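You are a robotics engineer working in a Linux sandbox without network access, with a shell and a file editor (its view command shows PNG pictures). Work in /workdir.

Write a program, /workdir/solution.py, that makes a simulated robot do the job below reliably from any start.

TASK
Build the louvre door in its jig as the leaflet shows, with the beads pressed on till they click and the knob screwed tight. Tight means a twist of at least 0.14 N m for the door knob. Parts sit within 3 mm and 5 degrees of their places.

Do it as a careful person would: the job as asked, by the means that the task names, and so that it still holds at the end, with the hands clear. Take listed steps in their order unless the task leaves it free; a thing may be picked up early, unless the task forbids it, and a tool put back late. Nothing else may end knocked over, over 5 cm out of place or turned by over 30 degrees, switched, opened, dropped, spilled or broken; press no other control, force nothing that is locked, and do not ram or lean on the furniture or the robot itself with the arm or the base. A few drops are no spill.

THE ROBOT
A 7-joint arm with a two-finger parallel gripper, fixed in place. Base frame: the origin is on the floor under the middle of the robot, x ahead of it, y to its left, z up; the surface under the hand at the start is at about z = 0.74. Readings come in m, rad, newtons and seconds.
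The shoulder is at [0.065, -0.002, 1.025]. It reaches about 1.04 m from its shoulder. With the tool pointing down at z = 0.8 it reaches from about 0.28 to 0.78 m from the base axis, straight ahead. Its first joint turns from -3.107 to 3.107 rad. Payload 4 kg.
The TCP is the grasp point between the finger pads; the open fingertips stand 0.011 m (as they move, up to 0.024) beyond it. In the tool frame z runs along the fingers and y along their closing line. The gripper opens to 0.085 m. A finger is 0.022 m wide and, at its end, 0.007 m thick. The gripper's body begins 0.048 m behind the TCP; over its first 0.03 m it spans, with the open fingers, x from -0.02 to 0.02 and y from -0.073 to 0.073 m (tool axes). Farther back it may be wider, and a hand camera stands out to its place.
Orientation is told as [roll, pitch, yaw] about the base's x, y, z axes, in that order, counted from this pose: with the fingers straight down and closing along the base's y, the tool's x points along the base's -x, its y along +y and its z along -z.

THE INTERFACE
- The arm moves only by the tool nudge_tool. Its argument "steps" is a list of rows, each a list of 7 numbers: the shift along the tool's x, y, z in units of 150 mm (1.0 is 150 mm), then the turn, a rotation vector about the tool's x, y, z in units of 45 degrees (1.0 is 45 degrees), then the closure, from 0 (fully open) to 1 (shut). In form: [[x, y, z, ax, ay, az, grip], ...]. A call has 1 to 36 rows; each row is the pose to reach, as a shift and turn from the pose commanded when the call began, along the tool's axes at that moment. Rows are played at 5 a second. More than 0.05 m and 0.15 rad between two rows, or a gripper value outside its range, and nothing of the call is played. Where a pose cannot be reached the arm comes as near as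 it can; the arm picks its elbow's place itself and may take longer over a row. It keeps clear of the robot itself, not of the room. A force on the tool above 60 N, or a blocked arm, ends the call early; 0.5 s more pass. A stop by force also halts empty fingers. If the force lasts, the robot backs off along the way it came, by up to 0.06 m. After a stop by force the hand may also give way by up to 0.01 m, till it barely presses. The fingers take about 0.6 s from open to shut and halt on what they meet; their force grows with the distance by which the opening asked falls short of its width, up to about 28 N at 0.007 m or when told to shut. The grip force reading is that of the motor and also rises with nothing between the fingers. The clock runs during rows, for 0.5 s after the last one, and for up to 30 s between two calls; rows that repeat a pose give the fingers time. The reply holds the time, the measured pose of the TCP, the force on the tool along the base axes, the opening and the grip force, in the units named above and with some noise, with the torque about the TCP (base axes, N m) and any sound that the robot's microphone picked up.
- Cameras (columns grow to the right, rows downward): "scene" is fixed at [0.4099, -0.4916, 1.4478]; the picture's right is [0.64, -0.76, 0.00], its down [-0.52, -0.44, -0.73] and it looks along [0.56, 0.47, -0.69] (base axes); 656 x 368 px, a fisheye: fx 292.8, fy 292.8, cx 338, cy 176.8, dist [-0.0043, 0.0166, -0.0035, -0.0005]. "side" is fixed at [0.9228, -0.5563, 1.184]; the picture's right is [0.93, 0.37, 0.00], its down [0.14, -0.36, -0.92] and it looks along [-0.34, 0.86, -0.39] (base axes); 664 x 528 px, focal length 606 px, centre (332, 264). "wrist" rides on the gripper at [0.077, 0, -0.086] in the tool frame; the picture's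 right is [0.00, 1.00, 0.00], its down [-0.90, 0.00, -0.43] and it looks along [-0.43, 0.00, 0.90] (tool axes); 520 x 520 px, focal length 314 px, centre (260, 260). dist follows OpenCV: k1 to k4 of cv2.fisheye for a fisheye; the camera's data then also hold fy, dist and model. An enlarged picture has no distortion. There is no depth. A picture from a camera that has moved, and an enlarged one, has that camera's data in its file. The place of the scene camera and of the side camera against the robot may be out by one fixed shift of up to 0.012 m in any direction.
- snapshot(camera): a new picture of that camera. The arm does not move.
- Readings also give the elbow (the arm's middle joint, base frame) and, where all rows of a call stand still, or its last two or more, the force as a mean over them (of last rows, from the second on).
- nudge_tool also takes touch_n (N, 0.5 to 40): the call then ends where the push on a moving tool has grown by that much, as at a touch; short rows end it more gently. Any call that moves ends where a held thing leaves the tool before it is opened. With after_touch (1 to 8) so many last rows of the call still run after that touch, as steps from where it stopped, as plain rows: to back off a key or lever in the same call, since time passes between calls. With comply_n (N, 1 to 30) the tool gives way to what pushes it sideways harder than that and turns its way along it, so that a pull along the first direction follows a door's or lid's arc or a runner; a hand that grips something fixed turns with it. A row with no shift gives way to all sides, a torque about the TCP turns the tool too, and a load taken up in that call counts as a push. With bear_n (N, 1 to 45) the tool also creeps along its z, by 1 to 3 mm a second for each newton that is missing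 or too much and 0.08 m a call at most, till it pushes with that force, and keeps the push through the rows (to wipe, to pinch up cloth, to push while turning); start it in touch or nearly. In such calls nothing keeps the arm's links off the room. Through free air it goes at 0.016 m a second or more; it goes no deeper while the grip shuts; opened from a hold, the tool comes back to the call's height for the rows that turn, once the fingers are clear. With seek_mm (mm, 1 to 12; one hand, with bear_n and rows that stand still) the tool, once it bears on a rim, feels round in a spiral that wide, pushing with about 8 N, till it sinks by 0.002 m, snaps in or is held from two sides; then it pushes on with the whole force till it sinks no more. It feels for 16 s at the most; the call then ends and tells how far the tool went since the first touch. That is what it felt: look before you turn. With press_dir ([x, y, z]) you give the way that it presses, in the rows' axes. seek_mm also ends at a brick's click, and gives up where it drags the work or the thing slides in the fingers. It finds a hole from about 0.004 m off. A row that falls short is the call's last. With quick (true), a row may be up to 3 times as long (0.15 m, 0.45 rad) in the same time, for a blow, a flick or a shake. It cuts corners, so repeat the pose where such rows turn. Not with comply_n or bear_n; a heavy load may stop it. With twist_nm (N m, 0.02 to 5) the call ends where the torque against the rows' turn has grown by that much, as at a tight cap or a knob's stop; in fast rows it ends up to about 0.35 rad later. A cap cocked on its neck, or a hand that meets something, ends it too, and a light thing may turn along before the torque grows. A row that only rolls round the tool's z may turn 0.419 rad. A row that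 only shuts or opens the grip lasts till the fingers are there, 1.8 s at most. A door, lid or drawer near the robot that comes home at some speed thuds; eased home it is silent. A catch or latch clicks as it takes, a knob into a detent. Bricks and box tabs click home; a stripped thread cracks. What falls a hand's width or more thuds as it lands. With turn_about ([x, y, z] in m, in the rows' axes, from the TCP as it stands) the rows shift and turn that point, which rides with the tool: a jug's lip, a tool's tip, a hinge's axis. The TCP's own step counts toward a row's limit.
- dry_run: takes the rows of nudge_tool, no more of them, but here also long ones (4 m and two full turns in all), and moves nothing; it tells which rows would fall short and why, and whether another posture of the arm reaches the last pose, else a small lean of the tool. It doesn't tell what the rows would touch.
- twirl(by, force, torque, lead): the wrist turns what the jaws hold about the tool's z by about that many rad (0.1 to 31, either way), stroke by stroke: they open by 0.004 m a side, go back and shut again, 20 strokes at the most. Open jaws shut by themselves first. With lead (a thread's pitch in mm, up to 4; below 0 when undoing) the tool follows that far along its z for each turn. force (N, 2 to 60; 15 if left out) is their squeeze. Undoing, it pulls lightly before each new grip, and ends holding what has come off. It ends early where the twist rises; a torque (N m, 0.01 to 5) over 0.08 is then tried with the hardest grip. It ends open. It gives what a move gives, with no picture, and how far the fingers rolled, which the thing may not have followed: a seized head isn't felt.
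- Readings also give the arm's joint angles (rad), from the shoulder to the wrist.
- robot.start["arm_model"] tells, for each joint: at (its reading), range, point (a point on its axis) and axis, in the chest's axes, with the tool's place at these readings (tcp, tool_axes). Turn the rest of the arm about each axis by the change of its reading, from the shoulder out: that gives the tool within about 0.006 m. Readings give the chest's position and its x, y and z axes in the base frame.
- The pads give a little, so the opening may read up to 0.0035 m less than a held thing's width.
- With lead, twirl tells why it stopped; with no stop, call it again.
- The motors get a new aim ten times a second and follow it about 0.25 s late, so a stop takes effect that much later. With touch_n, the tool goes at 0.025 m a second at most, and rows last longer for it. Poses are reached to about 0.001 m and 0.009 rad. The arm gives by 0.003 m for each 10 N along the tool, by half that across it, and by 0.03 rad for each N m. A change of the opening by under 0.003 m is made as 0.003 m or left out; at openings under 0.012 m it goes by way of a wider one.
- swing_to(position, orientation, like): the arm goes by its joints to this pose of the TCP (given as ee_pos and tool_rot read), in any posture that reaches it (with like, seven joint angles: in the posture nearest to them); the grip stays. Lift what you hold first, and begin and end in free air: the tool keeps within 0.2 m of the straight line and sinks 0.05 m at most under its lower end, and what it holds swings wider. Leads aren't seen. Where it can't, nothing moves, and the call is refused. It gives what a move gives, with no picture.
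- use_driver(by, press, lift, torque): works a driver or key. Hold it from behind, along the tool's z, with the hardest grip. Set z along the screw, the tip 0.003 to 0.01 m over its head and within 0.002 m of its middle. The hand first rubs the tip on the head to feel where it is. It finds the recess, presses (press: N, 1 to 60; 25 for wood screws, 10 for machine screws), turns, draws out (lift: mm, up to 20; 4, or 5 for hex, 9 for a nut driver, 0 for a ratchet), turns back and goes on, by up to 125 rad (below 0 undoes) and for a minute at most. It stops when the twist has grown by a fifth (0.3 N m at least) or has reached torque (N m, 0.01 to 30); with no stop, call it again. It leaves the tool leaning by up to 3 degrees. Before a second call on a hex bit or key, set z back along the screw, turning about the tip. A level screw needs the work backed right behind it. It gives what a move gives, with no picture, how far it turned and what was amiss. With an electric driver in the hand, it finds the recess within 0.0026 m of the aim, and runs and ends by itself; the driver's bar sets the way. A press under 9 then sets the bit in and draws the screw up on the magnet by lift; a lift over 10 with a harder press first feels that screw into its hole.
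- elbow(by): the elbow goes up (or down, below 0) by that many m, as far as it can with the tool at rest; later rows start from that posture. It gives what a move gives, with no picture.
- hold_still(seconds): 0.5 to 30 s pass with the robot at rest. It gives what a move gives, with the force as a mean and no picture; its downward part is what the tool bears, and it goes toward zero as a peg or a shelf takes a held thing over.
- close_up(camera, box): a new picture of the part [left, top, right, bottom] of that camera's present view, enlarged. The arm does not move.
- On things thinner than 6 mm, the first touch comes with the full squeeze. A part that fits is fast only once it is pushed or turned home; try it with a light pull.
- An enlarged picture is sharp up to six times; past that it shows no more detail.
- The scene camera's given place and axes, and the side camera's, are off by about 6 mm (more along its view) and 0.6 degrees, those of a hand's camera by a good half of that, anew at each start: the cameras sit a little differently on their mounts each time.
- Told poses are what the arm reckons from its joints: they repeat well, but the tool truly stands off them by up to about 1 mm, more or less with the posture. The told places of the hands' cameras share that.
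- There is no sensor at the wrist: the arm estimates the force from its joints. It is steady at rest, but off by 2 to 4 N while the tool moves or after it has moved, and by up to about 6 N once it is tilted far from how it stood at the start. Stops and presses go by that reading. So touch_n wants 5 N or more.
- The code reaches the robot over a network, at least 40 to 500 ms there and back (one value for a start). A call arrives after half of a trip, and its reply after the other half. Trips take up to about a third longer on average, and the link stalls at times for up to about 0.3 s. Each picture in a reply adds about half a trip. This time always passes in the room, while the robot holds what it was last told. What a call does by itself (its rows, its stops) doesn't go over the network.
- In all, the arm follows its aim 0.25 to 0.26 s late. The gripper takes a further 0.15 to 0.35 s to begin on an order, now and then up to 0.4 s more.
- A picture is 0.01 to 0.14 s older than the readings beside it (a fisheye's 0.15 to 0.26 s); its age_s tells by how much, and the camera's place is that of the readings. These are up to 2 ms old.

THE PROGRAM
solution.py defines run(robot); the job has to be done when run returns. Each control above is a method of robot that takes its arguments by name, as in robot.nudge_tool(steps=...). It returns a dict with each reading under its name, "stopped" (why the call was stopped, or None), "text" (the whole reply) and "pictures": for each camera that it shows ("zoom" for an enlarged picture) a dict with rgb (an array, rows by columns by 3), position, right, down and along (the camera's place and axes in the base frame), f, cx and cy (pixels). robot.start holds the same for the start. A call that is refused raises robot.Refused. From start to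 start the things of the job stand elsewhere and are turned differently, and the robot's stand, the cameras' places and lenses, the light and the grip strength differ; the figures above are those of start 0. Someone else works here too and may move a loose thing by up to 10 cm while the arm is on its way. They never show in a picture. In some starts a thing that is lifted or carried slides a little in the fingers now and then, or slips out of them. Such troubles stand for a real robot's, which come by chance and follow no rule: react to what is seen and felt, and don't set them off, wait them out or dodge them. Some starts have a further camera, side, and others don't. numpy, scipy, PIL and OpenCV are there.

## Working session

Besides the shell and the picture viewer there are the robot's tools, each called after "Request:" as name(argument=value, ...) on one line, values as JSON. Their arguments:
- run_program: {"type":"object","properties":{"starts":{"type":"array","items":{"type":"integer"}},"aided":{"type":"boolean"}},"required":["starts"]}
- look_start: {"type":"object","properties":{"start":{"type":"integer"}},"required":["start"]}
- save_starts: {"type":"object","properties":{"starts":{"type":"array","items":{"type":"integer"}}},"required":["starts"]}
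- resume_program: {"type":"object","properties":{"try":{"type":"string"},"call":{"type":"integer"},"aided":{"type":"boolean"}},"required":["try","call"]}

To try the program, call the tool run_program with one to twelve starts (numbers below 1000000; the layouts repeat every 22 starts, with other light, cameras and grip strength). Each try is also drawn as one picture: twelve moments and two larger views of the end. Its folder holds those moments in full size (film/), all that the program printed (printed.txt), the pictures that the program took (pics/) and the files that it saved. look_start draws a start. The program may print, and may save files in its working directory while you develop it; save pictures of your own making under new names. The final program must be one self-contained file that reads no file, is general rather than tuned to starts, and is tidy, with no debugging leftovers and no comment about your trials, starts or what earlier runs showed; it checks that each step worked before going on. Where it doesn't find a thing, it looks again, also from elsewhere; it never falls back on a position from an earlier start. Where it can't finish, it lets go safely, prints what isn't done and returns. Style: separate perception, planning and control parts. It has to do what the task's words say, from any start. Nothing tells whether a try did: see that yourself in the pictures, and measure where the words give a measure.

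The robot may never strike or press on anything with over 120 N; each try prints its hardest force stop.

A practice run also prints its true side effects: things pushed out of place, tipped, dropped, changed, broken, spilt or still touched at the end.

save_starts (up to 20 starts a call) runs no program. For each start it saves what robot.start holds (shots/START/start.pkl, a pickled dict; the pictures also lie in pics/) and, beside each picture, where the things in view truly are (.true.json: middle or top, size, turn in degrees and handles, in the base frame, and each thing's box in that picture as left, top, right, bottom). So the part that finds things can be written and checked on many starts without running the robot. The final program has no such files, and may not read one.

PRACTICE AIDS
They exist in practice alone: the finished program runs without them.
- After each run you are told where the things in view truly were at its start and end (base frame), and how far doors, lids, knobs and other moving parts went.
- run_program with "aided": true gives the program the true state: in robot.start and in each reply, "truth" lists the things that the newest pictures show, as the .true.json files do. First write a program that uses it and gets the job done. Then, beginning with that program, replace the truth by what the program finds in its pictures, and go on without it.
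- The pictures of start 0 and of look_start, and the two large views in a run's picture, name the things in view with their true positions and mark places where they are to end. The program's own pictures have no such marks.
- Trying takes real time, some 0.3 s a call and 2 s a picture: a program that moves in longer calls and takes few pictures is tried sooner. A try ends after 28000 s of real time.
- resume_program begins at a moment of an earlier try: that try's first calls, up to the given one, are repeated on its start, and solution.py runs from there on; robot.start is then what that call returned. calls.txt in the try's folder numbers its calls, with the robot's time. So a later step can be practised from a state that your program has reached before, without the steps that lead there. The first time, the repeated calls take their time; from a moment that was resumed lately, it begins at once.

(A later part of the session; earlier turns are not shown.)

```bash
cd /workdir; cat dev/src/24_scene.py; cat tmp/c3.py; ls runs/046_start18; cat runs/046_start18/printed.txt | head -40
```

```text
# ---- finding the things on the table -------------------------------------------------

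def table_outline(views):
    """The corners of the table top."""
    plan = PlanView(views, TABLE_Z, (-500, -1300), (1400, 1300))
    green = cv2.morphologyEx((plan.layers['table'] > 0.7).astype(np.uint8), cv2.MORPH_OPEN, np.ones((5, 5)))
    count, labels, stats, _ = cv2.connectedComponentsWithStats(cv2.dilate(green, np.ones((9, 9))))
    if count < 2:
        raise Setback('the table is not in view')
    top = plan.places((labels == 1 + stats[1:, cv2.CC_STAT_AREA].argmax()) & (green > 0))
    return cv2.boxPoints(cv2.minAreaRect(top.astype(np.float32))).astype(float)


def search(views, pattern, count, table, known=(), near=None, radius=300):
    """Level poses at which these pictures show the pattern on the table, leaving out what is known."""
    low, high = table.min(0) - 40, table.max(0) + 40
    if near is not None:
        low, high = near[:2] - radius, near[:2] + radius
    plan = PlanView(views, TABLE_Z + pattern.height, low, high, [t for t in known if t.shape is LEAFLET])
    within = np.zeros_like(plan.layers['table'], np.uint8)
    View.paint(within, plan.cells(table + 0.06 * (table.mean(0) - table)))
    for thing in known:
        if thing.shape is not LEAFLET:
            plan.erase(thing)
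    return [pose for _, pose in plan.find(pattern, count, within > 0)]


def has_gone(view, thing):
    """Whether the picture shows bare table where this part was lying."""
    pattern = PATTERNS[thing.shape]
    points = apply(thing.pose, np.pad(pattern.zones[0][2], ((0, 0), (0, 1))))
    points[:, 2] = TABLE_Z + pattern.height
    pixels = view.project(points)[None]
    return np.mean(view.sample(pixels, view.materials['table']) * (view.sample(pixels, view.hidden, 1) == 0)) > 0.12


def shows_table(view):
    """Whether the green table top shows in the middle third of the picture."""
    return np.array_split(greens(view)[1], 3, axis=1)[1].mean() > 0.06


def clutter(views, table, known):
    """Places on the table that are neither bare nor taken up by a known thing."""
    taken = True
    for view in views:
        plan = PlanView([view], TABLE_Z, table.min(0), table.max(0))
        taken &= plan.layers['table'] < 0.5
    places = plan.places(cv2.erode(taken.astype(np.uint8), np.ones((5, 5))), 4)
    for thing in known:
        local = apply(inv(thing.pose), np.c_[places, np.full(len(places), TABLE_Z)])
        places = places[((local < thing.shape.low - 12) | (local > thing.shape.high + 12))[:, :2].any(1)]
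    return places


def ways_to_lie(shape, pose):
    """What a part may be that a pattern has found at this level pose."""
    if shape in STILES:
        return [Thing(stile, pose @ shift(x) @ turn(z=yaw)) for stile in STILES for yaw in (0, 180) for x in range(-20, 21, 8)]
    if shape is BEAD:
        return [Thing(shape, pose @ shift(0, 4 * sin(roll), z - 12) @ turn(x=roll))
                for z, roll in ((12, 0), (7, 0), (7, BEAD_ROLL), (7, -BEAD_ROLL))]
    if shape in (KNOB, BLOCK):
        return [Thing(shape, pose @ shift(x, y)) for x, y in ((0, 0), *ring(4, 4))]
    return [Thing(shape, pose)]
import sys; sys.path.insert(0,'/workdir/tmp')
from c1 import *
from multiprocessing import Pool
R,dirs,tables=pickle.load(open('/workdir/tmp/c1.pkl','rb'))
def kit(n,gain):
    o=Optics(); vs=views(dirs[n],o,19); out=[]
    for v in vs:
        if v.hand[2,3]<1120: break
        v.rgb=np.uint8(np.clip(v.rgb*np.exp(gain),0,255)); out.append(v)
    o.floor_colour=floor_colour([v for v in out if polar(v.hand)[1]<420]); vs=out
    o.table_colour=table_colour(vs)
    if o.table_colour is None: return {}
    w=World(); w.table=table_outline(vs)
    w.things=[Thing(LEAFLET,p) for p in search(vs,LEAFLET_PATTERN,1,w.table)]
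    for p in search(vs,JIG_PATTERN,1,w.table,w.things): w.add(JIG,p@shift(z=12))
    for (shape,*_),count in KIT:
        for p in search(vs,PATTERNS[shape],count,w.table,w.things): w.add(shape,p@shift(z=12*(shape is BEAD)))
    return [(t.shape.name,t.position[:2]) for t in w.things]
G={'warm':(.17,0,-.17),'cold':(-.17,0,.17),'green':(-.2,0,-.1),'pink':(.1,-.08,.1),'dim':(-.5,-.5,-.5),'bright':(.25,.25,.25)}
def one(n):
    ref=kit(n,(0,0,0)); s=f'{n}: {len(ref)} found'
    if n==200: return s+' '+str([(a,b.round()) for a,b in ref])
    for g,gain in G.items():
        k=kit(n,gain); miss=[a for a,p in ref if not any(a==b and norm(p-q)<25 for b,q in k)]; extra=[b for b,q in k if not any(a==b and norm(p-q)<25 for a,p in ref)]
        if miss or extra: s+=f' | {g} -{miss} +{extra}'
    return s
if __name__=='__main__':
    with Pool(2) as p:
        for s in p.imap(one,map(int,sys.argv[1:])): print(s,flush=True)
calls.txt
ckpt.pkl
film
film.png
log.pkl
pics
printed.txt
solution.py
trace.txt
cast [-0.07  0.09] extra [-0.05  0.06]
first stile: no knob stile is to be found
first stile: no knob stile is to be found
first stile: no knob stile is to be found
first stile: no knob stile is to be found
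first stile: no knob stile is to be found
first stile: no knob stile is to be found
first stile: no knob stile is to be found
first stile: no knob stile is to be found
first stile: no knob stile is to be found
Not done: first stile, second stile, left rail, right rail, peg 1, peg 2, peg 3, peg 4, slat 1, slat 2, slat 3, slat 4, slat 5, slat 6, slat 7, slat 8, slat 9, far bead, near bead, knob, tightening the knob
```

```bash
cd /workdir; cat dev/src/50_lookout.py; cat tmp/c1.py; cat dev/tails/cast.py; head -c 3000 runs/046_start18/trace.txt
```

```text
# ======================================================================================
# The job: looking
# ======================================================================================

LYING = (6, 6, 0.03, 0.005, 0.005, 3)   # how far a first guess may be off, for a thing that lies flat
KIT = (((RACK,), 1), (STILES, 2), ((RAIL,), 2), ((BEAD,), 2), ((BLOCK,), 1), ((REST,), 1), ((KNOB,), 1))
LEAST_MERIT, SURE_MERIT = 1.0, 1.25     # of a find in a hunt


def close_range(shape):
    """The distance from which a thing fills the picture."""
    return 2.4 * max(shape.high[0], 80)


class Lookout:
    """Moves the camera about and keeps the world up to date."""

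    def __init__(self, arm, world):
        self.arm, self.world = arm, world
        self.surveys = 0

    def look_from(self, pose):
        self.arm.travel(self.world, pose)
        return self.arm.look()

    def look_at(self, target, distance, yaw=None, **options):
        yaw = heading(target - SHOULDER) if yaw is None else yaw
        return self.look_from(self.world.viewpoint(target, distance, yaw, self.arm.gap, **options))

    def look_round(self, target, distance, count):
        """Pictures of one spot from four sides, which change with the count."""
        outward = heading(target - SHOULDER) + 20 * (count % 3 - 1)
        return [self.look_at(target, distance, outward + aside, slant=slant, tilt=tilt)
                for aside, slant, tilt in ((90, 12, 10), (0, 14, 0), (0, 2, -26), (-90, 12, 10))]

    def survey(self):
        """Pictures of the whole table, from an inner and an outer ring about the robot; other ones each time."""
        first, views, azimuths = np.clip(polar(self.arm.aim)[0], -70, 70) + 13 * (self.surveys % 3), [], []
        self.surveys += 1
        for way in (np.arange(first, 125, 30), np.arange(first - 30, -125, -30)):
            for azimuth in way:
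                views.append(self.look_from(from_polar([azimuth, 410, 1150, 0, -10, 0])))
                self.arm.optics.floor_colour = floor_colour(views)
                if shows_table(views[-1]):
                    azimuths.append(azimuth)
                elif azimuths:
                    break
        for azimuth in sorted(azimuths):
            views.append(self.look_from(from_polar([azimuth, 600, 1130, 0, -33, 0])))
        return views

    def find_the_kit(self):
        """Finds the table and what stands on it; returns the jig's pose."""
        world, views = self.world, self.survey()
        self.arm.optics.table_colour = table_colour(views)
        if self.arm.optics.table_colour is None:
            raise Setback('the table is not in view')
        world.table = table_outline(views)
        world.things = [Thing(LEAFLET, pose) for pose in search(views, LEAFLET_PATTERN, 1, world.table)]
        found = search(views, JIG_PATTERN, 1, world.table, world.things)
        if not found:
            raise Setback('the jig is not in view')
        facing_away = found[0][:3, 1] @ (found[0][:3, 3] - SHOULDER) > 0
        jig = self.gauge(found[0] @ shift(z=BOARD) @ turn(z=0 if facing_away else 180))
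        world.add(JIG, jig)
        world.add(FENCES, jig)
        if not self.take_stock(views):
            self.take_stock(self.survey())
        return jig

    def gauge(self, jig):
        """Calibrates the camera on the empty jig; returns the jig's exact pose."""
        yaw = heading(jig[:3, 1])
        views = [self.look_at(apply(jig, (x, y, 10)), distance, yaw + more, lean=lean, slant=slant)
                 for x, y, distance, more, lean, slant in ((0, 70, 330, 0, 22, 10), (-158, 100, 160, 90, 0, 10),
                                                           (0, 0, 330, 90, 0, 20), (0, 0, 400, 0, 0, 8),
                                                           (158, -100, 150, 0, 0, 10), (0, 0, 330, -90, 0, 20))]
        jig, error = calibrate(views, jig)
        if error > 0.6:
            self.arm.optics.mount_error = np.eye(4)
            raise Setback('the jig cannot be made out')
        return jig

    def take_stock(self, views):
        """Adds what a survey shows of the things that are still missing; True if none is missing then."""
        world, found = self.world, []
        for (shape, *alike), count in KIT:
            missing = count - len(world.all(shape, *alike))
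            found += [world.add(shape, pose) for pose in self.matches(views, shape, missing, world.things)]
        for holder in found:
            part, places = CONTENTS.get(holder.shape, (None, ()))
            if part is PEG:
                self.recognise(holder)
            for place in places:
                world.add(part, holder.pose @ place)
        world.clutter = cKDTree(clutter(views, world.table, world.things))
        return all(len(world.all(*shapes)) == count for shapes, count in KIT)

    def matches(self, views, shape, count, known, near=None):
        """Rough poses of things of this shape; a bead is taken to be as high as on its rest."""
        poses = search(views, PATTERNS[shape], count, self.world.table, known, near)
        return [pose @ shift(z=12 if shape is BEAD else 0) for pose in poses]

    def nearest_match(self, view, thing, unsure):
        """The rough pose at which a picture shows the thing, leaving out all but the `unsure` things."""
        known = [other for other in self.world.things if other not in unsure]
        poses = self.matches([view], thing.shape, 2, known, thing.position)
        return min(poses, key=lambda pose: norm(pose[:3, 3] - thing.position), default=None)

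    def locate(self, thing):
        """Corrects the pose of a loose part."""
        if thing.astray or not self.recognise(thing):
            thing.astray = True
            self.hunt(thing)

    def recognise(self, thing):
        """Looks for a thing that lies flat near its last place; corrects its pose and those of moved neighbours."""
        world = self.world
        for distance, aside in ((close_range(thing.shape), 0), (400, 0), (close_range(thing.shape), 60)):
            view = self.look_at(thing.position, distance, heading(thing.position - SHOULDER) + aside, slant=12)
            moved = [other for other in world.loose(*STILES, RAIL, BEAD, KNOB)
                     if other is not thing and not other.astray and has_gone(view, other)]
            pose = self.nearest_match(view, thing, [thing, *moved])
            if pose is not None and self.make_out(view, thing, pose):
                while moved:
                    pose = self.nearest_match(view, moved[-1], moved)
                    neighbour = moved.pop()
                    neighbour.pose = neighbour.pose if pose is None else pose
                return True
        return False

    def hunt(self, thing):
        """Finds a part that may lie anyhow: round its last place, or else on the whole table."""
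        arm, world, size = self.arm, self.world, close_range(thing.shape)
        last = np.r_[thing.middle[:2], TABLE_Z + 25]

        def search_in(views, shape, centre, radius, overhang=0):
            return Hunt(views, shape, world.others(thing), world.seats(thing), lambda points: (
                (inside(world.table, points) > -overhang) & (norm((points - centre)[..., :2]) < radius + shape.high[0])))

        arm.set_gap(arm.gap + 10)
        arm.line(shift(z=40) @ arm.aim, 10)
        arm.set_gap(0)
        finds, visited = [], []
        for radius in (230, np.inf):
            views = self.survey() if radius == np.inf else self.look_round(last, max(size, 300), thing.tries)
            for rough in search_in(views, thing.shape, last, radius).likeliest()[:4]:
                middle = apply(rough, thing.shape.middle)
                if all(norm(middle - place) > 25 for place in visited) and all(find[0] < SURE_MERIT for find in finds):
                    visited.append(middle)
                    close = self.look_round(middle, size, thing.tries)
                    for rank, shape in enumerate(world.identities(thing)):
                        merit, pose = search_in(close, shape, middle, 40, shape.high[0]).find()
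                        finds.append((merit - 0.1 * rank, shape, pose))
            merit, shape, pose = max(finds, key=lambda find: find[0])
            if merit > LEAST_MERIT:
                thing.shape, thing.pose = shape, pose
                return
        thing.pose = shift(*last[:2])
        raise Setback(f'the {thing.shape.name} is not to be seen on the table')

    def make_out(self, view, thing, pose):
        """Gives the thing the exact pose near this rough one; False where the pictures do not bear it out."""
        views, freedom = [view], LYING
        guesses = [guess for guess in ways_to_lie(thing.shape, pose) if guess.shape in self.world.identities(thing)]
        if thing.shape is BEAD:
            outward = heading(pose[:3, 3] - SHOULDER)
            across = outward + wrap(heading(pose[:3, 0]) + 90 - outward, 180)
            views = [self.look_at(pose[:3, 3], 240, across, slant=slant, tilt=tilt) for slant, tilt in ((22, 0), (-4, -18))]
            freedom = (4, 4, 0.02, 0.05, 0.01, 2)
            guesses[1:] = [guess for guess in guesses[1:]
                           if clearance(apply(guess.pose, BEAD.surface()), self.world.all(REST), floor=0) > -3]
        if thing.shape is KNOB:
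            views = [self.arm.close_up(view, pose[:3, 3], margin=50)]
        fit = best_fit(views, guesses, freedom, screens=self.world.all(LEAFLET))
        if fit.support() < 0.55 or not fit.marks_agree():
            return False
        thing.shape, thing.pose = fit.shape, fit.pose
        return True
import sys,json,glob,pickle,os; sys.path.insert(0,'/workdir/dev')
from prog import *
np.set_printoptions(precision=3,suppress=True,linewidth=160)
tables={}
dirs={}
for d in sorted(glob.glob('/workdir/runs/0[234]*_start*')):
    n=int(d.split('start')[-1])
    if os.path.exists(d+'/pics/004_wrist.png') or os.path.exists(d+'/pics/003_wrist.png') or os.path.exists(d+'/pics/005_wrist.png'):
        if len(glob.glob(d+'/pics/0[012]*_wrist.png'))>=9: dirs[n]=d
    if os.path.exists(d+'/ckpt.pkl') and n%22 not in tables and d>'/workdir/runs/033':
        tables[n%22]=pickle.load(open(d+'/ckpt.pkl','rb'))[0]['table']
def views(d,o,count=6):
    out=[]
    for f in sorted(glob.glob(d+'/pics/*_wrist.png'))[1:count+1]:
        j=json.load(open(f[:-4]+'.json')); j['rgb']=cv2.imread(f)[...,::-1]; out.append(View(j,85,o))
    return out
if __name__=='__main__':
    R={}
    for n,d in sorted(dirs.items()):
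        vs=views(d,Optics()); T=[];F=[];H=[]
        for v in vs:
            c=log_colour(v); rays=v.rays(np.dstack(np.indices((520,520))[::-1]))[::4,::4]@v.pose[:3,:3].T
            pts=v.pose[:3,3]+rays*((TABLE_Z-v.pose[2,3])/rays[...,2:]); ins=inside(tables[n%22],pts); c4=c[::4,::4]; free=v.hidden[::4,::4]==0
            T.append(c4[free&(ins>20)]); F.append(c4[free&(ins<-30)&(c4[...,2]>4.6)])
            m=cv2.erode(v.hidden,np.ones((21,21)))>0; H.append(v.rgb[m].astype(float))
        T=np.vstack(T); T=T[T[:,0]<np.percentile(T[:,0],25)+0.06]; F=np.vstack(F)
        h=np.log([np.median(x,0)+0.5 for x in H]); hm=np.log([x[x[:,1]<60].mean(0) for x in H])
        R[n]=np.r_[np.median(T,0),np.median(F,0),np.mean(hm[:,0]-hm[:,1]),np.mean(hm[:,2]-hm[:,1]),np.std(hm[:,0]-hm[:,1]),np.percentile(F[:,0],2)]
    pickle.dump((R,dirs,tables),open('/workdir/tmp/c1.pkl','wb'))
    A=np.array(list(R.values())); print(len(A),'table rg bg g | floor rg bg g | hand rg bg sd | floor2%')
    for q in (0,5,50,95,100): print(q,np.percentile(A,q,axis=0))
    print('200',R[200])
    for k in np.argsort(A[:,3])[:5]: print(list(R)[k],A[k])
    for name,x in (('table-floor',A[:,:2]-A[:,3:5]),('table-hand',A[:,:2]-A[:,6:8]),('floor-hand',A[:,3:5]-A[:,6:8])): print(name,[np.percentile(x,q,axis=0) for q in (0,5,50,95,100)])
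# practice only: exaggerates the colour cast of the start
GAIN = [None]
_vi_cast = View.__init__
def _cast_init(self, picture, gap, optics):
    if GAIN[0] is None:
        probe = object.__new__(View); _init(probe, picture, gap, optics)
        dev = floor_colour([probe])[:2] - (0.075, -0.093)
        extra = dev * (max(0.19 / norm(dev), 1) - 1)
        GAIN[0] = np.exp([extra[0], 0, extra[1]] - 0.3 * extra[0]); print('cast', dev, 'extra', extra)
    _vi_cast(self, dict(picture, rgb=np.uint8(np.clip(picture['rgb'][..., :3] * GAIN[0], 0, 255))), gap, optics)
View.__init__ = _cast_init
== -1 finding the kit
  #1 swing n=0 {'position': [0.539290005998287, 0.026097703925096128, 1.0999999999999999], 'orientation': [2.220446049250313e-16, 0.0, -3.0871956138974275], 'like': [0.05439703969236578, 0.3, 0, 1.3, 0, 1.5, 0]} F=[-1.  -1.4 -0.5] gap=85.1  
  UNWOUND q=[ 0.1  0.4  0.1  1.2 -0.   1.6  0. ]
  #2 nudge n=7  F=[-0.4  1.1 -1. ] gap=85.1   | err=[ 0.9 -0.9 -0.1 -0.  -0.1  0.1]
  #3 nudge n=3  F=[-0.4  1.1  0.5] gap=85.1   | err=[-0.2  0.3 -0.  -0.  -0.2  0.1]
!! cast [-0.07  0.09] extra [-0.05  0.06]
  view 0 q=[ 0.1  0.1  0.1  1.4 -0.   1.4  0. ]
  #5 nudge n=10  F=[-1.2  0.8 -2.5] gap=85.1   | err=[ 0.2  0.4  0.2 -0.2  0.2  0.2]
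  view 1 q=[ 0.4  0.1 -0.2  1.4  0.   1.4 -0. ]
  #7 nudge n=10  F=[-0.7  0.7  0.4] gap=85.1   | err=[-0.1 -0.2  0.7 -0.2  0.1  0.3]
  view 2 q=[ 0.7  0.1 -0.5  1.4  0.1  1.4 -0.1]
  #9 nudge n=10  F=[ 1.5  0.1 -2.7] gap=85.1   | err=[-0.5  0.5 -0.1 -0.2  0.3  0. ]
  view 3 q=[ 1.   0.1 -0.7  1.4  0.1  1.4 -0.1]
  #11 nudge n=10  F=[ 1.2  0.4 -0.9] gap=85.1   | err=[-0.3 -0.1  0.  -0.1 -0.2  0.1]
  view 4 q=[ 1.2  0.6 -1.7  1.4  0.7  1.7 -0.7]
  #13 nudge n=23  F=[-0.2  1.3 -2.4] gap=85.1  
  #14 nudge n=7  F=[ 0.1 -1.5 -0.4] gap=85.1   | err=[ 0.1 -0.7  0.3 -0.1  0.2 -0.3]
  view 5 q=[-1.4  0.7 -1.9  1.4  0.8  1.8 -0.8]
  #16 nudge n=12  F=[1.1 0.6 0.5] gap=85.1   | err=[-0.1 -1.4  1.   0.  -0.1  0.2]
  #17 nudge n=3  F=[-0.7  1.1  1.2] gap=85.1   | err=[-0.2  1.2 -0.5  0.  -0.1  0.2]
  #18 nudge n=3  F=[ 0.6  1.6 -0.1] gap=85.1   | err=[ 0.   0.1  0.2 -0.1  0.  -0.3]
  view 6 q=[-0.7  0.8 -1.6  1.4  1.2  1.3 -0.7]
  #20 nudge n=12  F=[ 1.1  0.4 -1.2] gap=85.1   | err=[-1.5 -0.3  0.6 -0.3  0.  -0.2]
  #21 nudge n=3  F=[ 0.7  0.5 -0.5] gap=85.1   | err=[-0.4  0.2  0.2  0.2  0.1  0.1]
  view 7 q=[-0.2  0.8 -1.6  1.4  1.2  1.3 -0.7]
  #23 nudge n=12  F=[-0.8  0.4 -0.8] gap=85.1   | err=[ 0.1 -0.8 -0.9 -0.1  0.  -0.4]
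  #24 nudge n=3  F=[ 0.6 -0.  -1.5] gap=85.1   | err=[-0.7  0.7 -0.1  0.1  0.2  0.3]
  view 8 q=[ 0.3  0.8 -1.6  1.4  1.2  1.3 -0.7]
  #26 nudge n=12  F=[ 0.7  0.7 -3.1] gap=85.1   | err=[ 0.6 -0.  -1.9  0.1  0.3  0.1]
  #27 nudge n=3  F=[ 1.   0.2 -1.5] gap=85.1   | err=[-0.3  0.5  0.5  0.1 -0.2  0.1]
  view 9 q=[ 0.9  0.8 -1.6  1.4  1.1  1.3 -0.7]
  #29 nudge n=19  F=[0.6 1.5 0.1] gap=85.1   | err=[ 0.8 -0.2 -0.  -0.1 -0.2 -0.1]
  view 10 q=[-0.2  0.9 -1.6  1.7  1.2  1.2 -0.8]
  #31 nudge n=19  F=[-0.2  0.1 -0.5] gap=85.1   | err=[ 0.3  0.3  0.5  0.   0.1 -0.1]
  view 11 q=[ 0.4  1.3 -1.4  0.9  1.3  1.6  1. ]
  #33 nudge n=9  F=[ 0.1 -0.8 -0.7] gap=85.1   | err=[ 0.3  0.7  0.1  0.   0.1 -0. ]
  view 12 q=[ 0.1  1.1 -1.6  1.1  1.1  1.8  1. ]
  #35 nudge n=18  F=[ 1.3 -1.  -1.5] gap=85.1   | err=[ 0.6 -0.3 -0.5  0.   0.2 -0.1]
  view 13 q=[ 0.1  0.9 -1.4  1.   0.9  1.8 -0.3]
  #37 nudge n=12  F=[-0.9 -0.2 -1.3] gap=85.1   | err=[-0.6 -0.1 -0.2 -0.1  0.  -0.1]
  view 14 q=[-0.5  1.1 -1.3  1.7  1.1  1.3 -0.3]
  #39 nudge n=18  F=[ 0.7  0.7 -0.2] gap=85.1   | err=[ 0.4 -0.5  0.1 -0.1  0.2 -0.1]
```

```bash
cd /workdir; cat dev/src/22_fit.py; cat dev/src/10_kit.py
```

```text
# ---- fitting a shape to the edges in pictures ----------------------------------------

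OUTLINE, NOTCH, SPOT = range(3)


def along_edges(view, pose, starts, ends, pitch=6):
    """Points along these edges of a shape: (points, their edge's index, share of a full sample)."""
    length = norm(view.project(apply(pose, ends)) - view.project(apply(pose, starts)))
    counts = np.clip(np.round(length / pitch), 1, 300).astype(int)
    edge = np.repeat(np.arange(len(starts)), counts)
    part = np.concatenate([(np.arange(n) + 0.5) / n for n in counts])
    return starts[edge] + part[:, None] * (ends - starts)[edge], edge, np.minimum(length / pitch, 1)[edge]


def normals_in_picture(view, pose, starts, ends, beside):
    """Unit normals of these edges in the picture, pointing away from the points `beside` them."""
    a, b, c = (view.project(apply(pose, points)) for points in (starts, ends, beside))
    normals = (b - a)[:, ::-1] * (1, -1) / np.maximum(norm(b - a), 1e-9)[:, None]
    return normals * np.where(((c - a) * normals).sum(1) > 0, -1, 1)[:, None]


class Edges:
    """Samples of the edges that a shape at some pose should show in one picture."""

    def __init__(self, view, shape, pose, covered):
        self.view = view
        groups = self.outline(shape, pose) + self.marks(shape, pose)
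        points, normals, weights, kinds = (np.concatenate(column) for column in zip(*groups))
        pixels = view.project(apply(pose, points))
        clear = view.sample(pixels[:, None] + normals[:, None] * [[-2], [0], [2]], covered, 1).max(1) == 0
        clear &= apply(inv(view.pose) @ pose, points)[:, 2] < view.sample(pixels[None], view.depth)[0] + 3
        self.points, self.normals, self.weights, self.kinds = points[clear], normals[clear], weights[clear], kinds[clear]
        self.pixels = pixels[clear]
        self.scale = view.scale(apply(pose, self.points))
        self.covered = covered

    def outline(self, shape, pose):
        hulls, groups = [], []
        for solid in shape.solids:
            pixels = self.view.project(apply(pose, solid))
            starts = solid[cv2.convexHull(pixels.astype(np.float32), returnPoints=False).ravel()]
            ends = np.roll(starts, -1, axis=0)
            normals = normals_in_picture(self.view, pose, starts, ends, np.tile(solid.mean(0), (len(starts), 1)))
            hulls.append((starts, ends, normals, (normals * self.view.project(apply(pose, starts))).sum(1)))
        for own in hulls:
            points, edge, weights = along_edges(self.view, pose, own[0], own[1])
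            outside = self.view.project(apply(pose, points)) + 0.5 * own[2][edge]
            keep = np.ones(len(points), bool)
            for other in hulls:
                keep &= (outside @ other[2].T > other[3]).any(1)
            groups.append((points[keep], own[2][edge][keep], weights[keep], np.full(keep.sum(), OUTLINE)))
        return groups

    def marks(self, shape, pose):
        """Notches and the rims of spots that face the camera; their normals point to the brighter side."""
        eye = apply(inv(pose), self.view.pose[:3, 3])
        from_above, from_below = eye[2] > shape.high[2] + 20, eye[2] < -0.5 * norm(eye)
        lines = [(NOTCH, a, b, np.add(a, dark)) for a, b, dark in shape.notches if from_above]
        for centre, radius, sign in shape.spots:
            if from_above if centre[2] > 0 else from_below:
                rim = centre + np.c_[ring(radius / np.cos(np.pi / 24), 24), np.zeros(24)]
                lines += [(SPOT, a, b, a + sign * (a - centre)) for a, b in zip(rim, np.roll(rim, -1, axis=0))]
        if not lines:
            return []
        kinds, starts, ends, darker = (np.array(column) for column in zip(*lines))
        points, edge, weights = along_edges(self.view, pose, starts, ends, pitch=3)
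        return [(points, normals_in_picture(self.view, pose, starts, ends, darker)[edge], weights, kinds[edge])]

    def responses(self, reach):
        """Offsets along the normals (pixels), how much each looks like the edge expected, and the glare there."""
        half = np.ceil(reach * np.median(self.scale) + 1.5)
        steps = np.arange(-half - 4, half + 4.1, 0.5)
        across = self.pixels[:, None] + self.normals[:, None] * steps[:, None]
        tangents = self.normals[:, None, ::-1] * (1, -1)
        colours = np.mean([self.view.sample(across + k * tangents) for k in (-1.2, 0, 1.2)], axis=0)
        slope = 2 * gaussian_filter1d(colours, 2, axis=1, order=1)
        inside = np.roll(gaussian_filter1d(colours, 2, axis=1), 5, axis=1) + 6
        warm = np.log(inside[..., 0] / inside[..., 2]) - self.view.optics.table_colour[:2] @ (1, -1)
        burnt_out = ramp(colours[..., :2].min(2), 243, 252)
        woody = np.maximum(ramp(warm, 0.1, 0.25), np.roll(burnt_out, 5, axis=1))
        response = np.where((self.kinds == OUTLINE)[:, None], norm(slope) * (0.2 + 0.8 * woody),
                            np.maximum(slope.sum(2), 0) / np.sqrt(3))
        response /= 20 + gaussian_filter1d(colours.mean(2), 4, axis=1) / 8
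        response *= self.view.sample(across, self.covered, 1) == 0
        glare = 0.7 * (np.roll(burnt_out, 4, axis=1) - np.roll(burnt_out, -4, axis=1))
        return steps[8:-8], response[:, 8:-8], glare[:, 8:-8]

    def measure(self, reach):
        """Finds for each sample the edge within `reach` millimetres of it."""
        self.targets = self.strength = np.zeros(len(self.points))
        if not len(self.points):
            return self
        steps, response, glare = self.responses(reach)
        peaks = (response >= np.roll(response, 1, 1)) & (response > np.roll(response, -1, 1))
        peaks[:, [0, -1]] = False
        merit = peaks * np.sqrt(response) * np.exp(-0.7 * (steps / steps[-1]) ** 2)
        rows, best = np.arange(len(merit)), np.clip(merit.argmax(1), 1, len(steps) - 2)
        before, peak, after = (response[rows, best + k] for k in (-1, 0, 1))
        found = steps[best] + 0.25 * np.clip((after - before) / np.maximum(2 * peak - before - after, 1e-6), -1, 1)
        self.targets = (self.pixels * self.normals).sum(1) + found - glare[rows, best]
        self.strength = ramp(peak, 0.07, 0.3) * (merit.max(1) > 0)
        return self

    def misses(self, pose):
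        """Distances (mm) of the samples from the edges found, were the shape at this pose."""
        return ((self.view.project(apply(pose, self.points)) * self.normals).sum(1) - self.targets) / self.scale

    def residuals(self, pose, tolerance):
        """The misses, weighted so that a least-squares fit heeds far-off edges little."""
        spread = np.hypot(tolerance, 0.35 / self.scale)
        misses = self.misses(pose) / spread
        weight = self.weights * self.strength * np.where(self.kinds == SPOT, 2, 1)
        return np.sign(misses) * np.sqrt(weight * np.log1p(misses ** 2))

    def agreement(self, pose):
        """For each sample, whether a clear edge lies where the pose has it."""
        return ramp(self.strength, 0.1, 0.4) * (abs(self.misses(pose)) < np.hypot(0.45, 0.9 / self.scale))


class Fit:
    """The pose at which a shape matches some pictures best, starting from a guess.

    `freedom` tells how far each of the pose's six numbers may be off, in the frame `pivot` of the shape.
    `screens` are things that hide it.
    """

    def __init__(self, views, shape, guess, freedom, reach=4.0, screens=(), pivot=np.eye(4)):
        self.shape, self.pose = shape, guess
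        freedom, amounts = np.asarray(freedom, float), np.zeros(6)
        covers = [view.covered(screens) for view in views]
        about, back = guess @ pivot, inv(pivot)

        def posed(values):
            return about @ offset(values * freedom) @ back

        for step in (reach, reach, reach / 2, min(reach / 2, 1.2), 0.7, 0.5):
            self.edges = [Edges(v, shape, self.pose, c).measure(step) for v, c in zip(views, covers)]
            amounts = least_squares(
                lambda values: np.concatenate([values] + [e.residuals(posed(values), step / 4) for e in self.edges]),
                amounts, method='lm', max_nfev=60, diff_step=None).x
            self.pose = posed(amounts)
        self.weights = np.concatenate([e.weights for e in self.edges])
        self.kinds = np.concatenate([e.kinds for e in self.edges])
        self.agreed = np.concatenate([e.agreement(self.pose) for e in self.edges])

    def support(self, *kinds):
        """The share of the edges in view (of these kinds) that the pictures bear out."""
        weights = self.weights * (np.isin(self.kinds, kinds) if kinds else 1)
        return float(weights @ self.agreed / (weights.sum() + 3))

    def marks_agree(self):
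        """Whether the notches and holes of a stile or rail are where they belong, which its outline does not tell."""
        if self.shape in STILES:
            return self.support(NOTCH) > 0.55 and self.support(SPOT) > 0.35
        return self.shape is not RAIL or self.support(SPOT) > 0.6


def best_fit(views, guesses, freedom, **options):
    """The best of the fits that start from these things."""
    fits = [Fit(views, guess.shape, guess.pose, freedom, **options) for guess in guesses]
    return max(fits, key=lambda fit: fit.support() + fit.support(NOTCH, SPOT))


def first_good_fit(views, shape, guesses, freedom, **options):
    """The fit from the first of these poses that is well borne out, or else the best one."""
    best = None
    for guess in guesses:
        fit = Fit(views, shape, guess, freedom, reach=3, **options)
        best = fit if best is None or fit.support() > best.support() + 0.03 else best
        if best.support() > 0.8:
            break
    return best


def calibrate(views, guess):
    """Finds the camera's error of mounting from pictures of the empty jig; returns the jig's pose and the fit's error."""
    optics = views[0].optics
    poses = [Fit([view], JIG, guess, (8, 8, 3, 1, 1, 2), reach=8).pose for view in views]
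    freedom, values = np.array([4, 4, 4, 0.5, 0.5, 0.5, 10, 10, 1, 0.05, 0.05, 3]), np.zeros(12)
    for reach in (1.5, 0.8):
        edges = [Edges(view, JIG, pose, view.hidden).measure(reach) for view, pose in zip(views, poses)]

        def residuals(values, tolerance):
            optics.mount_error = offset((values * freedom)[:6])
            pose = guess @ offset((values * freedom)[6:])
            return np.concatenate([3 * values] + [e.residuals(pose, tolerance) * np.where(e.kinds == SPOT, 1, 0.4)
                                                  for e in edges])

        for tolerance in (5, 0.5):
            values = least_squares(residuals, values, args=(tolerance,), method='lm').x
        residuals(values, 1)
        poses = [guess @ offset((values * freedom)[6:])] * len(views)
    misses = np.concatenate([e.misses(poses[0])[e.strength > 0.3] for e in edges])
    return poses[0], np.median(abs(misses)) if len(misses) > 100 else np.inf


def reconcile(accounts):
    """The two shifts, in the base frame and in the tool frame, that lead from the first pose of each pair to the second."""
    terms = np.vstack([np.c_[np.eye(3), read[:3, :3]] for read, _ in accounts] + [np.diag([0.2, 0.2, 1, 0.1, 0.1, 0.05])])
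    gaps = np.concatenate([told[:3, 3] - read[:3, 3] for read, told in accounts] + [np.zeros(6)])
    return np.linalg.lstsq(terms, gaps, rcond=None)[0].reshape(2, 3)
# ======================================================================================
# The kit and the hand
# ======================================================================================

BOARD = 12.0                            # thickness of the jig's board
STILE_Y, RAIL_X = 88.0, 147.0           # middles of the stiles and rails in the jig
SLOT_X = 10.2 + 26.0 * np.arange(-4, 5)  # middles of the slots' mouths along a stile
PIN_X, PIN_Y = 90.0, 9.5                # a bead's pins on a stile, y towards the slots
STUD_Y = -13.0
BEAD_ROLL = 36.0                        # how a bead leans that lies on its pins and on one edge
SLOT_DEPTH = 33.6                       # from a slot's mouth to its bottom, at 45 degrees


def stile_shape(name, side):
    """A stile with its slots towards `side` (+1 or -1 along y); z = 0 is its underside."""
    spots = [((x, 0, 15), 4.25, -1) for x in (-RAIL_X, RAIL_X)]
    spots += [((x, side * PIN_Y, 30), 2.75, -1) for x in (-PIN_X, PIN_X)]
    notches = []
    for x in SLOT_X:
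        notches.append(((x - 5.45, side * 15, 30), (x - 5.45, side * 21, 30), (1, 0, 0)))
        notches.append(((x - 4.5, side * 14, 30), (x + 2, side * 14, 30), (0, side, 0)))
    stud = [lathe((3, 30), (3, 42), centre=(0, STUD_Y))] if side > 0 else []
    return Shape(name, [box(168, 22, (0, 15)), box(126, 22, (0, 30))], spots, notches, stud)


KNOB_STILE = stile_shape('knob stile', 1)
PLAIN_STILE = stile_shape('plain stile', -1)
STILES = (KNOB_STILE, PLAIN_STILE)
RAIL = Shape('rail', [box(110, 21, (15, 30)), box(66, 21, (0, 30))],
             spots=[((x, 0, 30), 4.25, -1) for x in (-STILE_Y, STILE_Y)])
PEG = Shape('peg', [lathe((3, 0), (4, 1.5), (4, 40.5), (3, 42))])
SLAT = Shape('slat', [np.vstack([box(73.5, 3, (1.5, 28.5)), box(73.5, 1.5, (0, 30))])])
BEAD = Shape('bead', [box(125, 12, (0, 8))], spots=[((x, 0, -7), 2.3, 1) for x in (-PIN_X, PIN_X)],
             extras=[lathe((2.5, -7), (2.5, 0), centre=(x, 0)) for x in (-PIN_X, PIN_X)])
KNOB = Shape('knob', [lathe((9, 0), (9, 0.8), (7.5, 7.5)), lathe((7.5, 7.5), (7.5, 12)),
                      lathe((7.5, 12), (16, 18), (16, 27.5), (14.8, 28.3), (8, 30.6), (1, 32))], spots=[((0, 0, 0), 3, -1)])

JIG = Shape('jig', [box(195, 136.5, (-BOARD, 0))], extras=[box(116, 65.6, (0, 3))],
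            spots=[((sx * x, sy * y, 10.1), 3.0, 1)
                   for x, y in ((138.4, 120.4), (178.4, 80.4)) for sx in (-1, 1) for sy in (-1, 1)])
FENCES = Shape('fences', [box(157, (110.4, 129), (0, 10)), box(157, (-129, -110.4), (0, 10)),
                          box((168.4, 187), 99, (0, 10)), box((-187, -168.4), 99, (0, 10))])
RACK = Shape('slat rack', [box(62, 121, (0, 8)), box((45, 55), 122, (0, 24)), box((-55, -45), 122, (0, 24))])
BLOCK = Shape('peg block', [box(32, 32, (0, 18))])
REST = Shape('bead rest', [box(65, 41, (0, 5)), box((55, 65), 41, (0, 12)), box((-65, -55), 41, (0, 12))])
LEAFLET = Shape('leaflet', [np.vstack([box(212, (0, 190), (0, 4)), box(212, (142, 152), (270, 278))])])
PEG_HOLES = grid((-18, 18), (-18, 18))
RACK_Y = 26.0 * np.arange(-4, 5)
SLOTS = [shift(x, 0, 30) @ turn(y=45) @ turn(z=90) for x in SLOT_X]      # a slat at each slot's mouth, in the jig
CONTENTS = {RACK: (SLAT, [shift(0, y, 15) for y in RACK_Y]), BLOCK: (PEG, [shift(x, y, 6) for x, y in PEG_HOLES])}
# Where parts sink into other things: (that thing, the part, its poses there).
SEATS = [(BLOCK, *CONTENTS[BLOCK]), (RACK, SLAT, [shift(x, y, 15) for x, y in grid(range(-105, 106, 35), RACK_Y)]),
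         (JIG, SLAT, [slot @ shift(z=-SLOT_DEPTH) for slot in SLOTS]),
         (JIG, PEG, [shift(x, y, 15) for x, y in grid((-RAIL_X, RAIL_X), (-STILE_Y, STILE_Y))]),
         (KNOB_STILE, BEAD, [shift(0, PIN_Y, 30)]), (PLAIN_STILE, BEAD, [shift(0, -PIN_Y, 30)]),
         (KNOB_STILE, KNOB, [shift(0, STUD_Y, 36)])]
KNOB_WIDTH = 32.0

CAMERA_MOUNT = shift(76.7, 0, -86) @ turn(y=-25.5) @ turn(z=90)
FULL_GAP = 85.0


def slot_side(stile):
    return 1 if stile is KNOB_STILE else -1


def fingertip(gap):
    """How far the fingertips stand beyond the TCP at this opening."""
    return 24.2 - 57 * (1 - np.sqrt(1 - ((gap / 2 - 5.5) / 57) ** 2))


def finger_solids(gap):
    """Pads, their backing, the links and the palm, in the tool frame."""
    half, tip = gap / 2, fingertip(gap)
    finger = [box(12, (half, half + 8.5), (tip - 38, tip + 1)),
              box(10, (half + 2, half + 15), (tip - 38, tip - 4)),
              np.vstack([box(18, (half + 1.5, half + 15), (tip - 50, tip - 38)), box(18, (8, 21), (-82, -74))]),
              np.vstack([box(10, (half + 8, half + 35), (tip - 56, tip - 40)), box(10, (50, 75), (-90, -73))])]
    return finger + [solid * (1, -1, 1) for solid in finger] + [box(20, 28, (-80, -50.5))]


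@functools.lru_cache
def hand_points(gap):
    """Points on the outside of the hand, its camera and the wrist, in the tool frame."""
    half, tip = gap / 2, fingertip(gap)
    pad = grid((-11, -5.5, 0, 5.5, 11), (half, half + 7.5), (tip, tip - 6, tip - 12, tip - 24))
    backing = grid((-9, 0, 9), [half + 14], (tip - 5, tip - 12, tip - 24))
    links = grid((-19, -10, 0, 10, 19), (half + 8, half + 16), [tip - 37])
    elbows = np.vstack([grid((-13, -4, 4, 13), half + np.array([22, 28, 34]), [tip - 41]),
                        grid((-13, 13), [half + 34], [tip - 52]), grid((-9, 9), [74], (-74, -90))])
    finger = np.vstack([pad, backing, links, elbows])
    boxes = [box(20, 20, (-75, -48)), box((-66, -38), 19, (-110, -64)), box((62, 104), 22, (-110, -72)),
             grid((83, 104), (-14, -7, 0, 7, 14), [-72]), box((45, 95), 46, (-170, -125))]
    wrist = lathe(*[(47, z) for z in (-90, -130, -170, -220, -270, -320)])[::3]
    return np.vstack([finger, finger * (1, -1, 1), *boxes, wrist])
```

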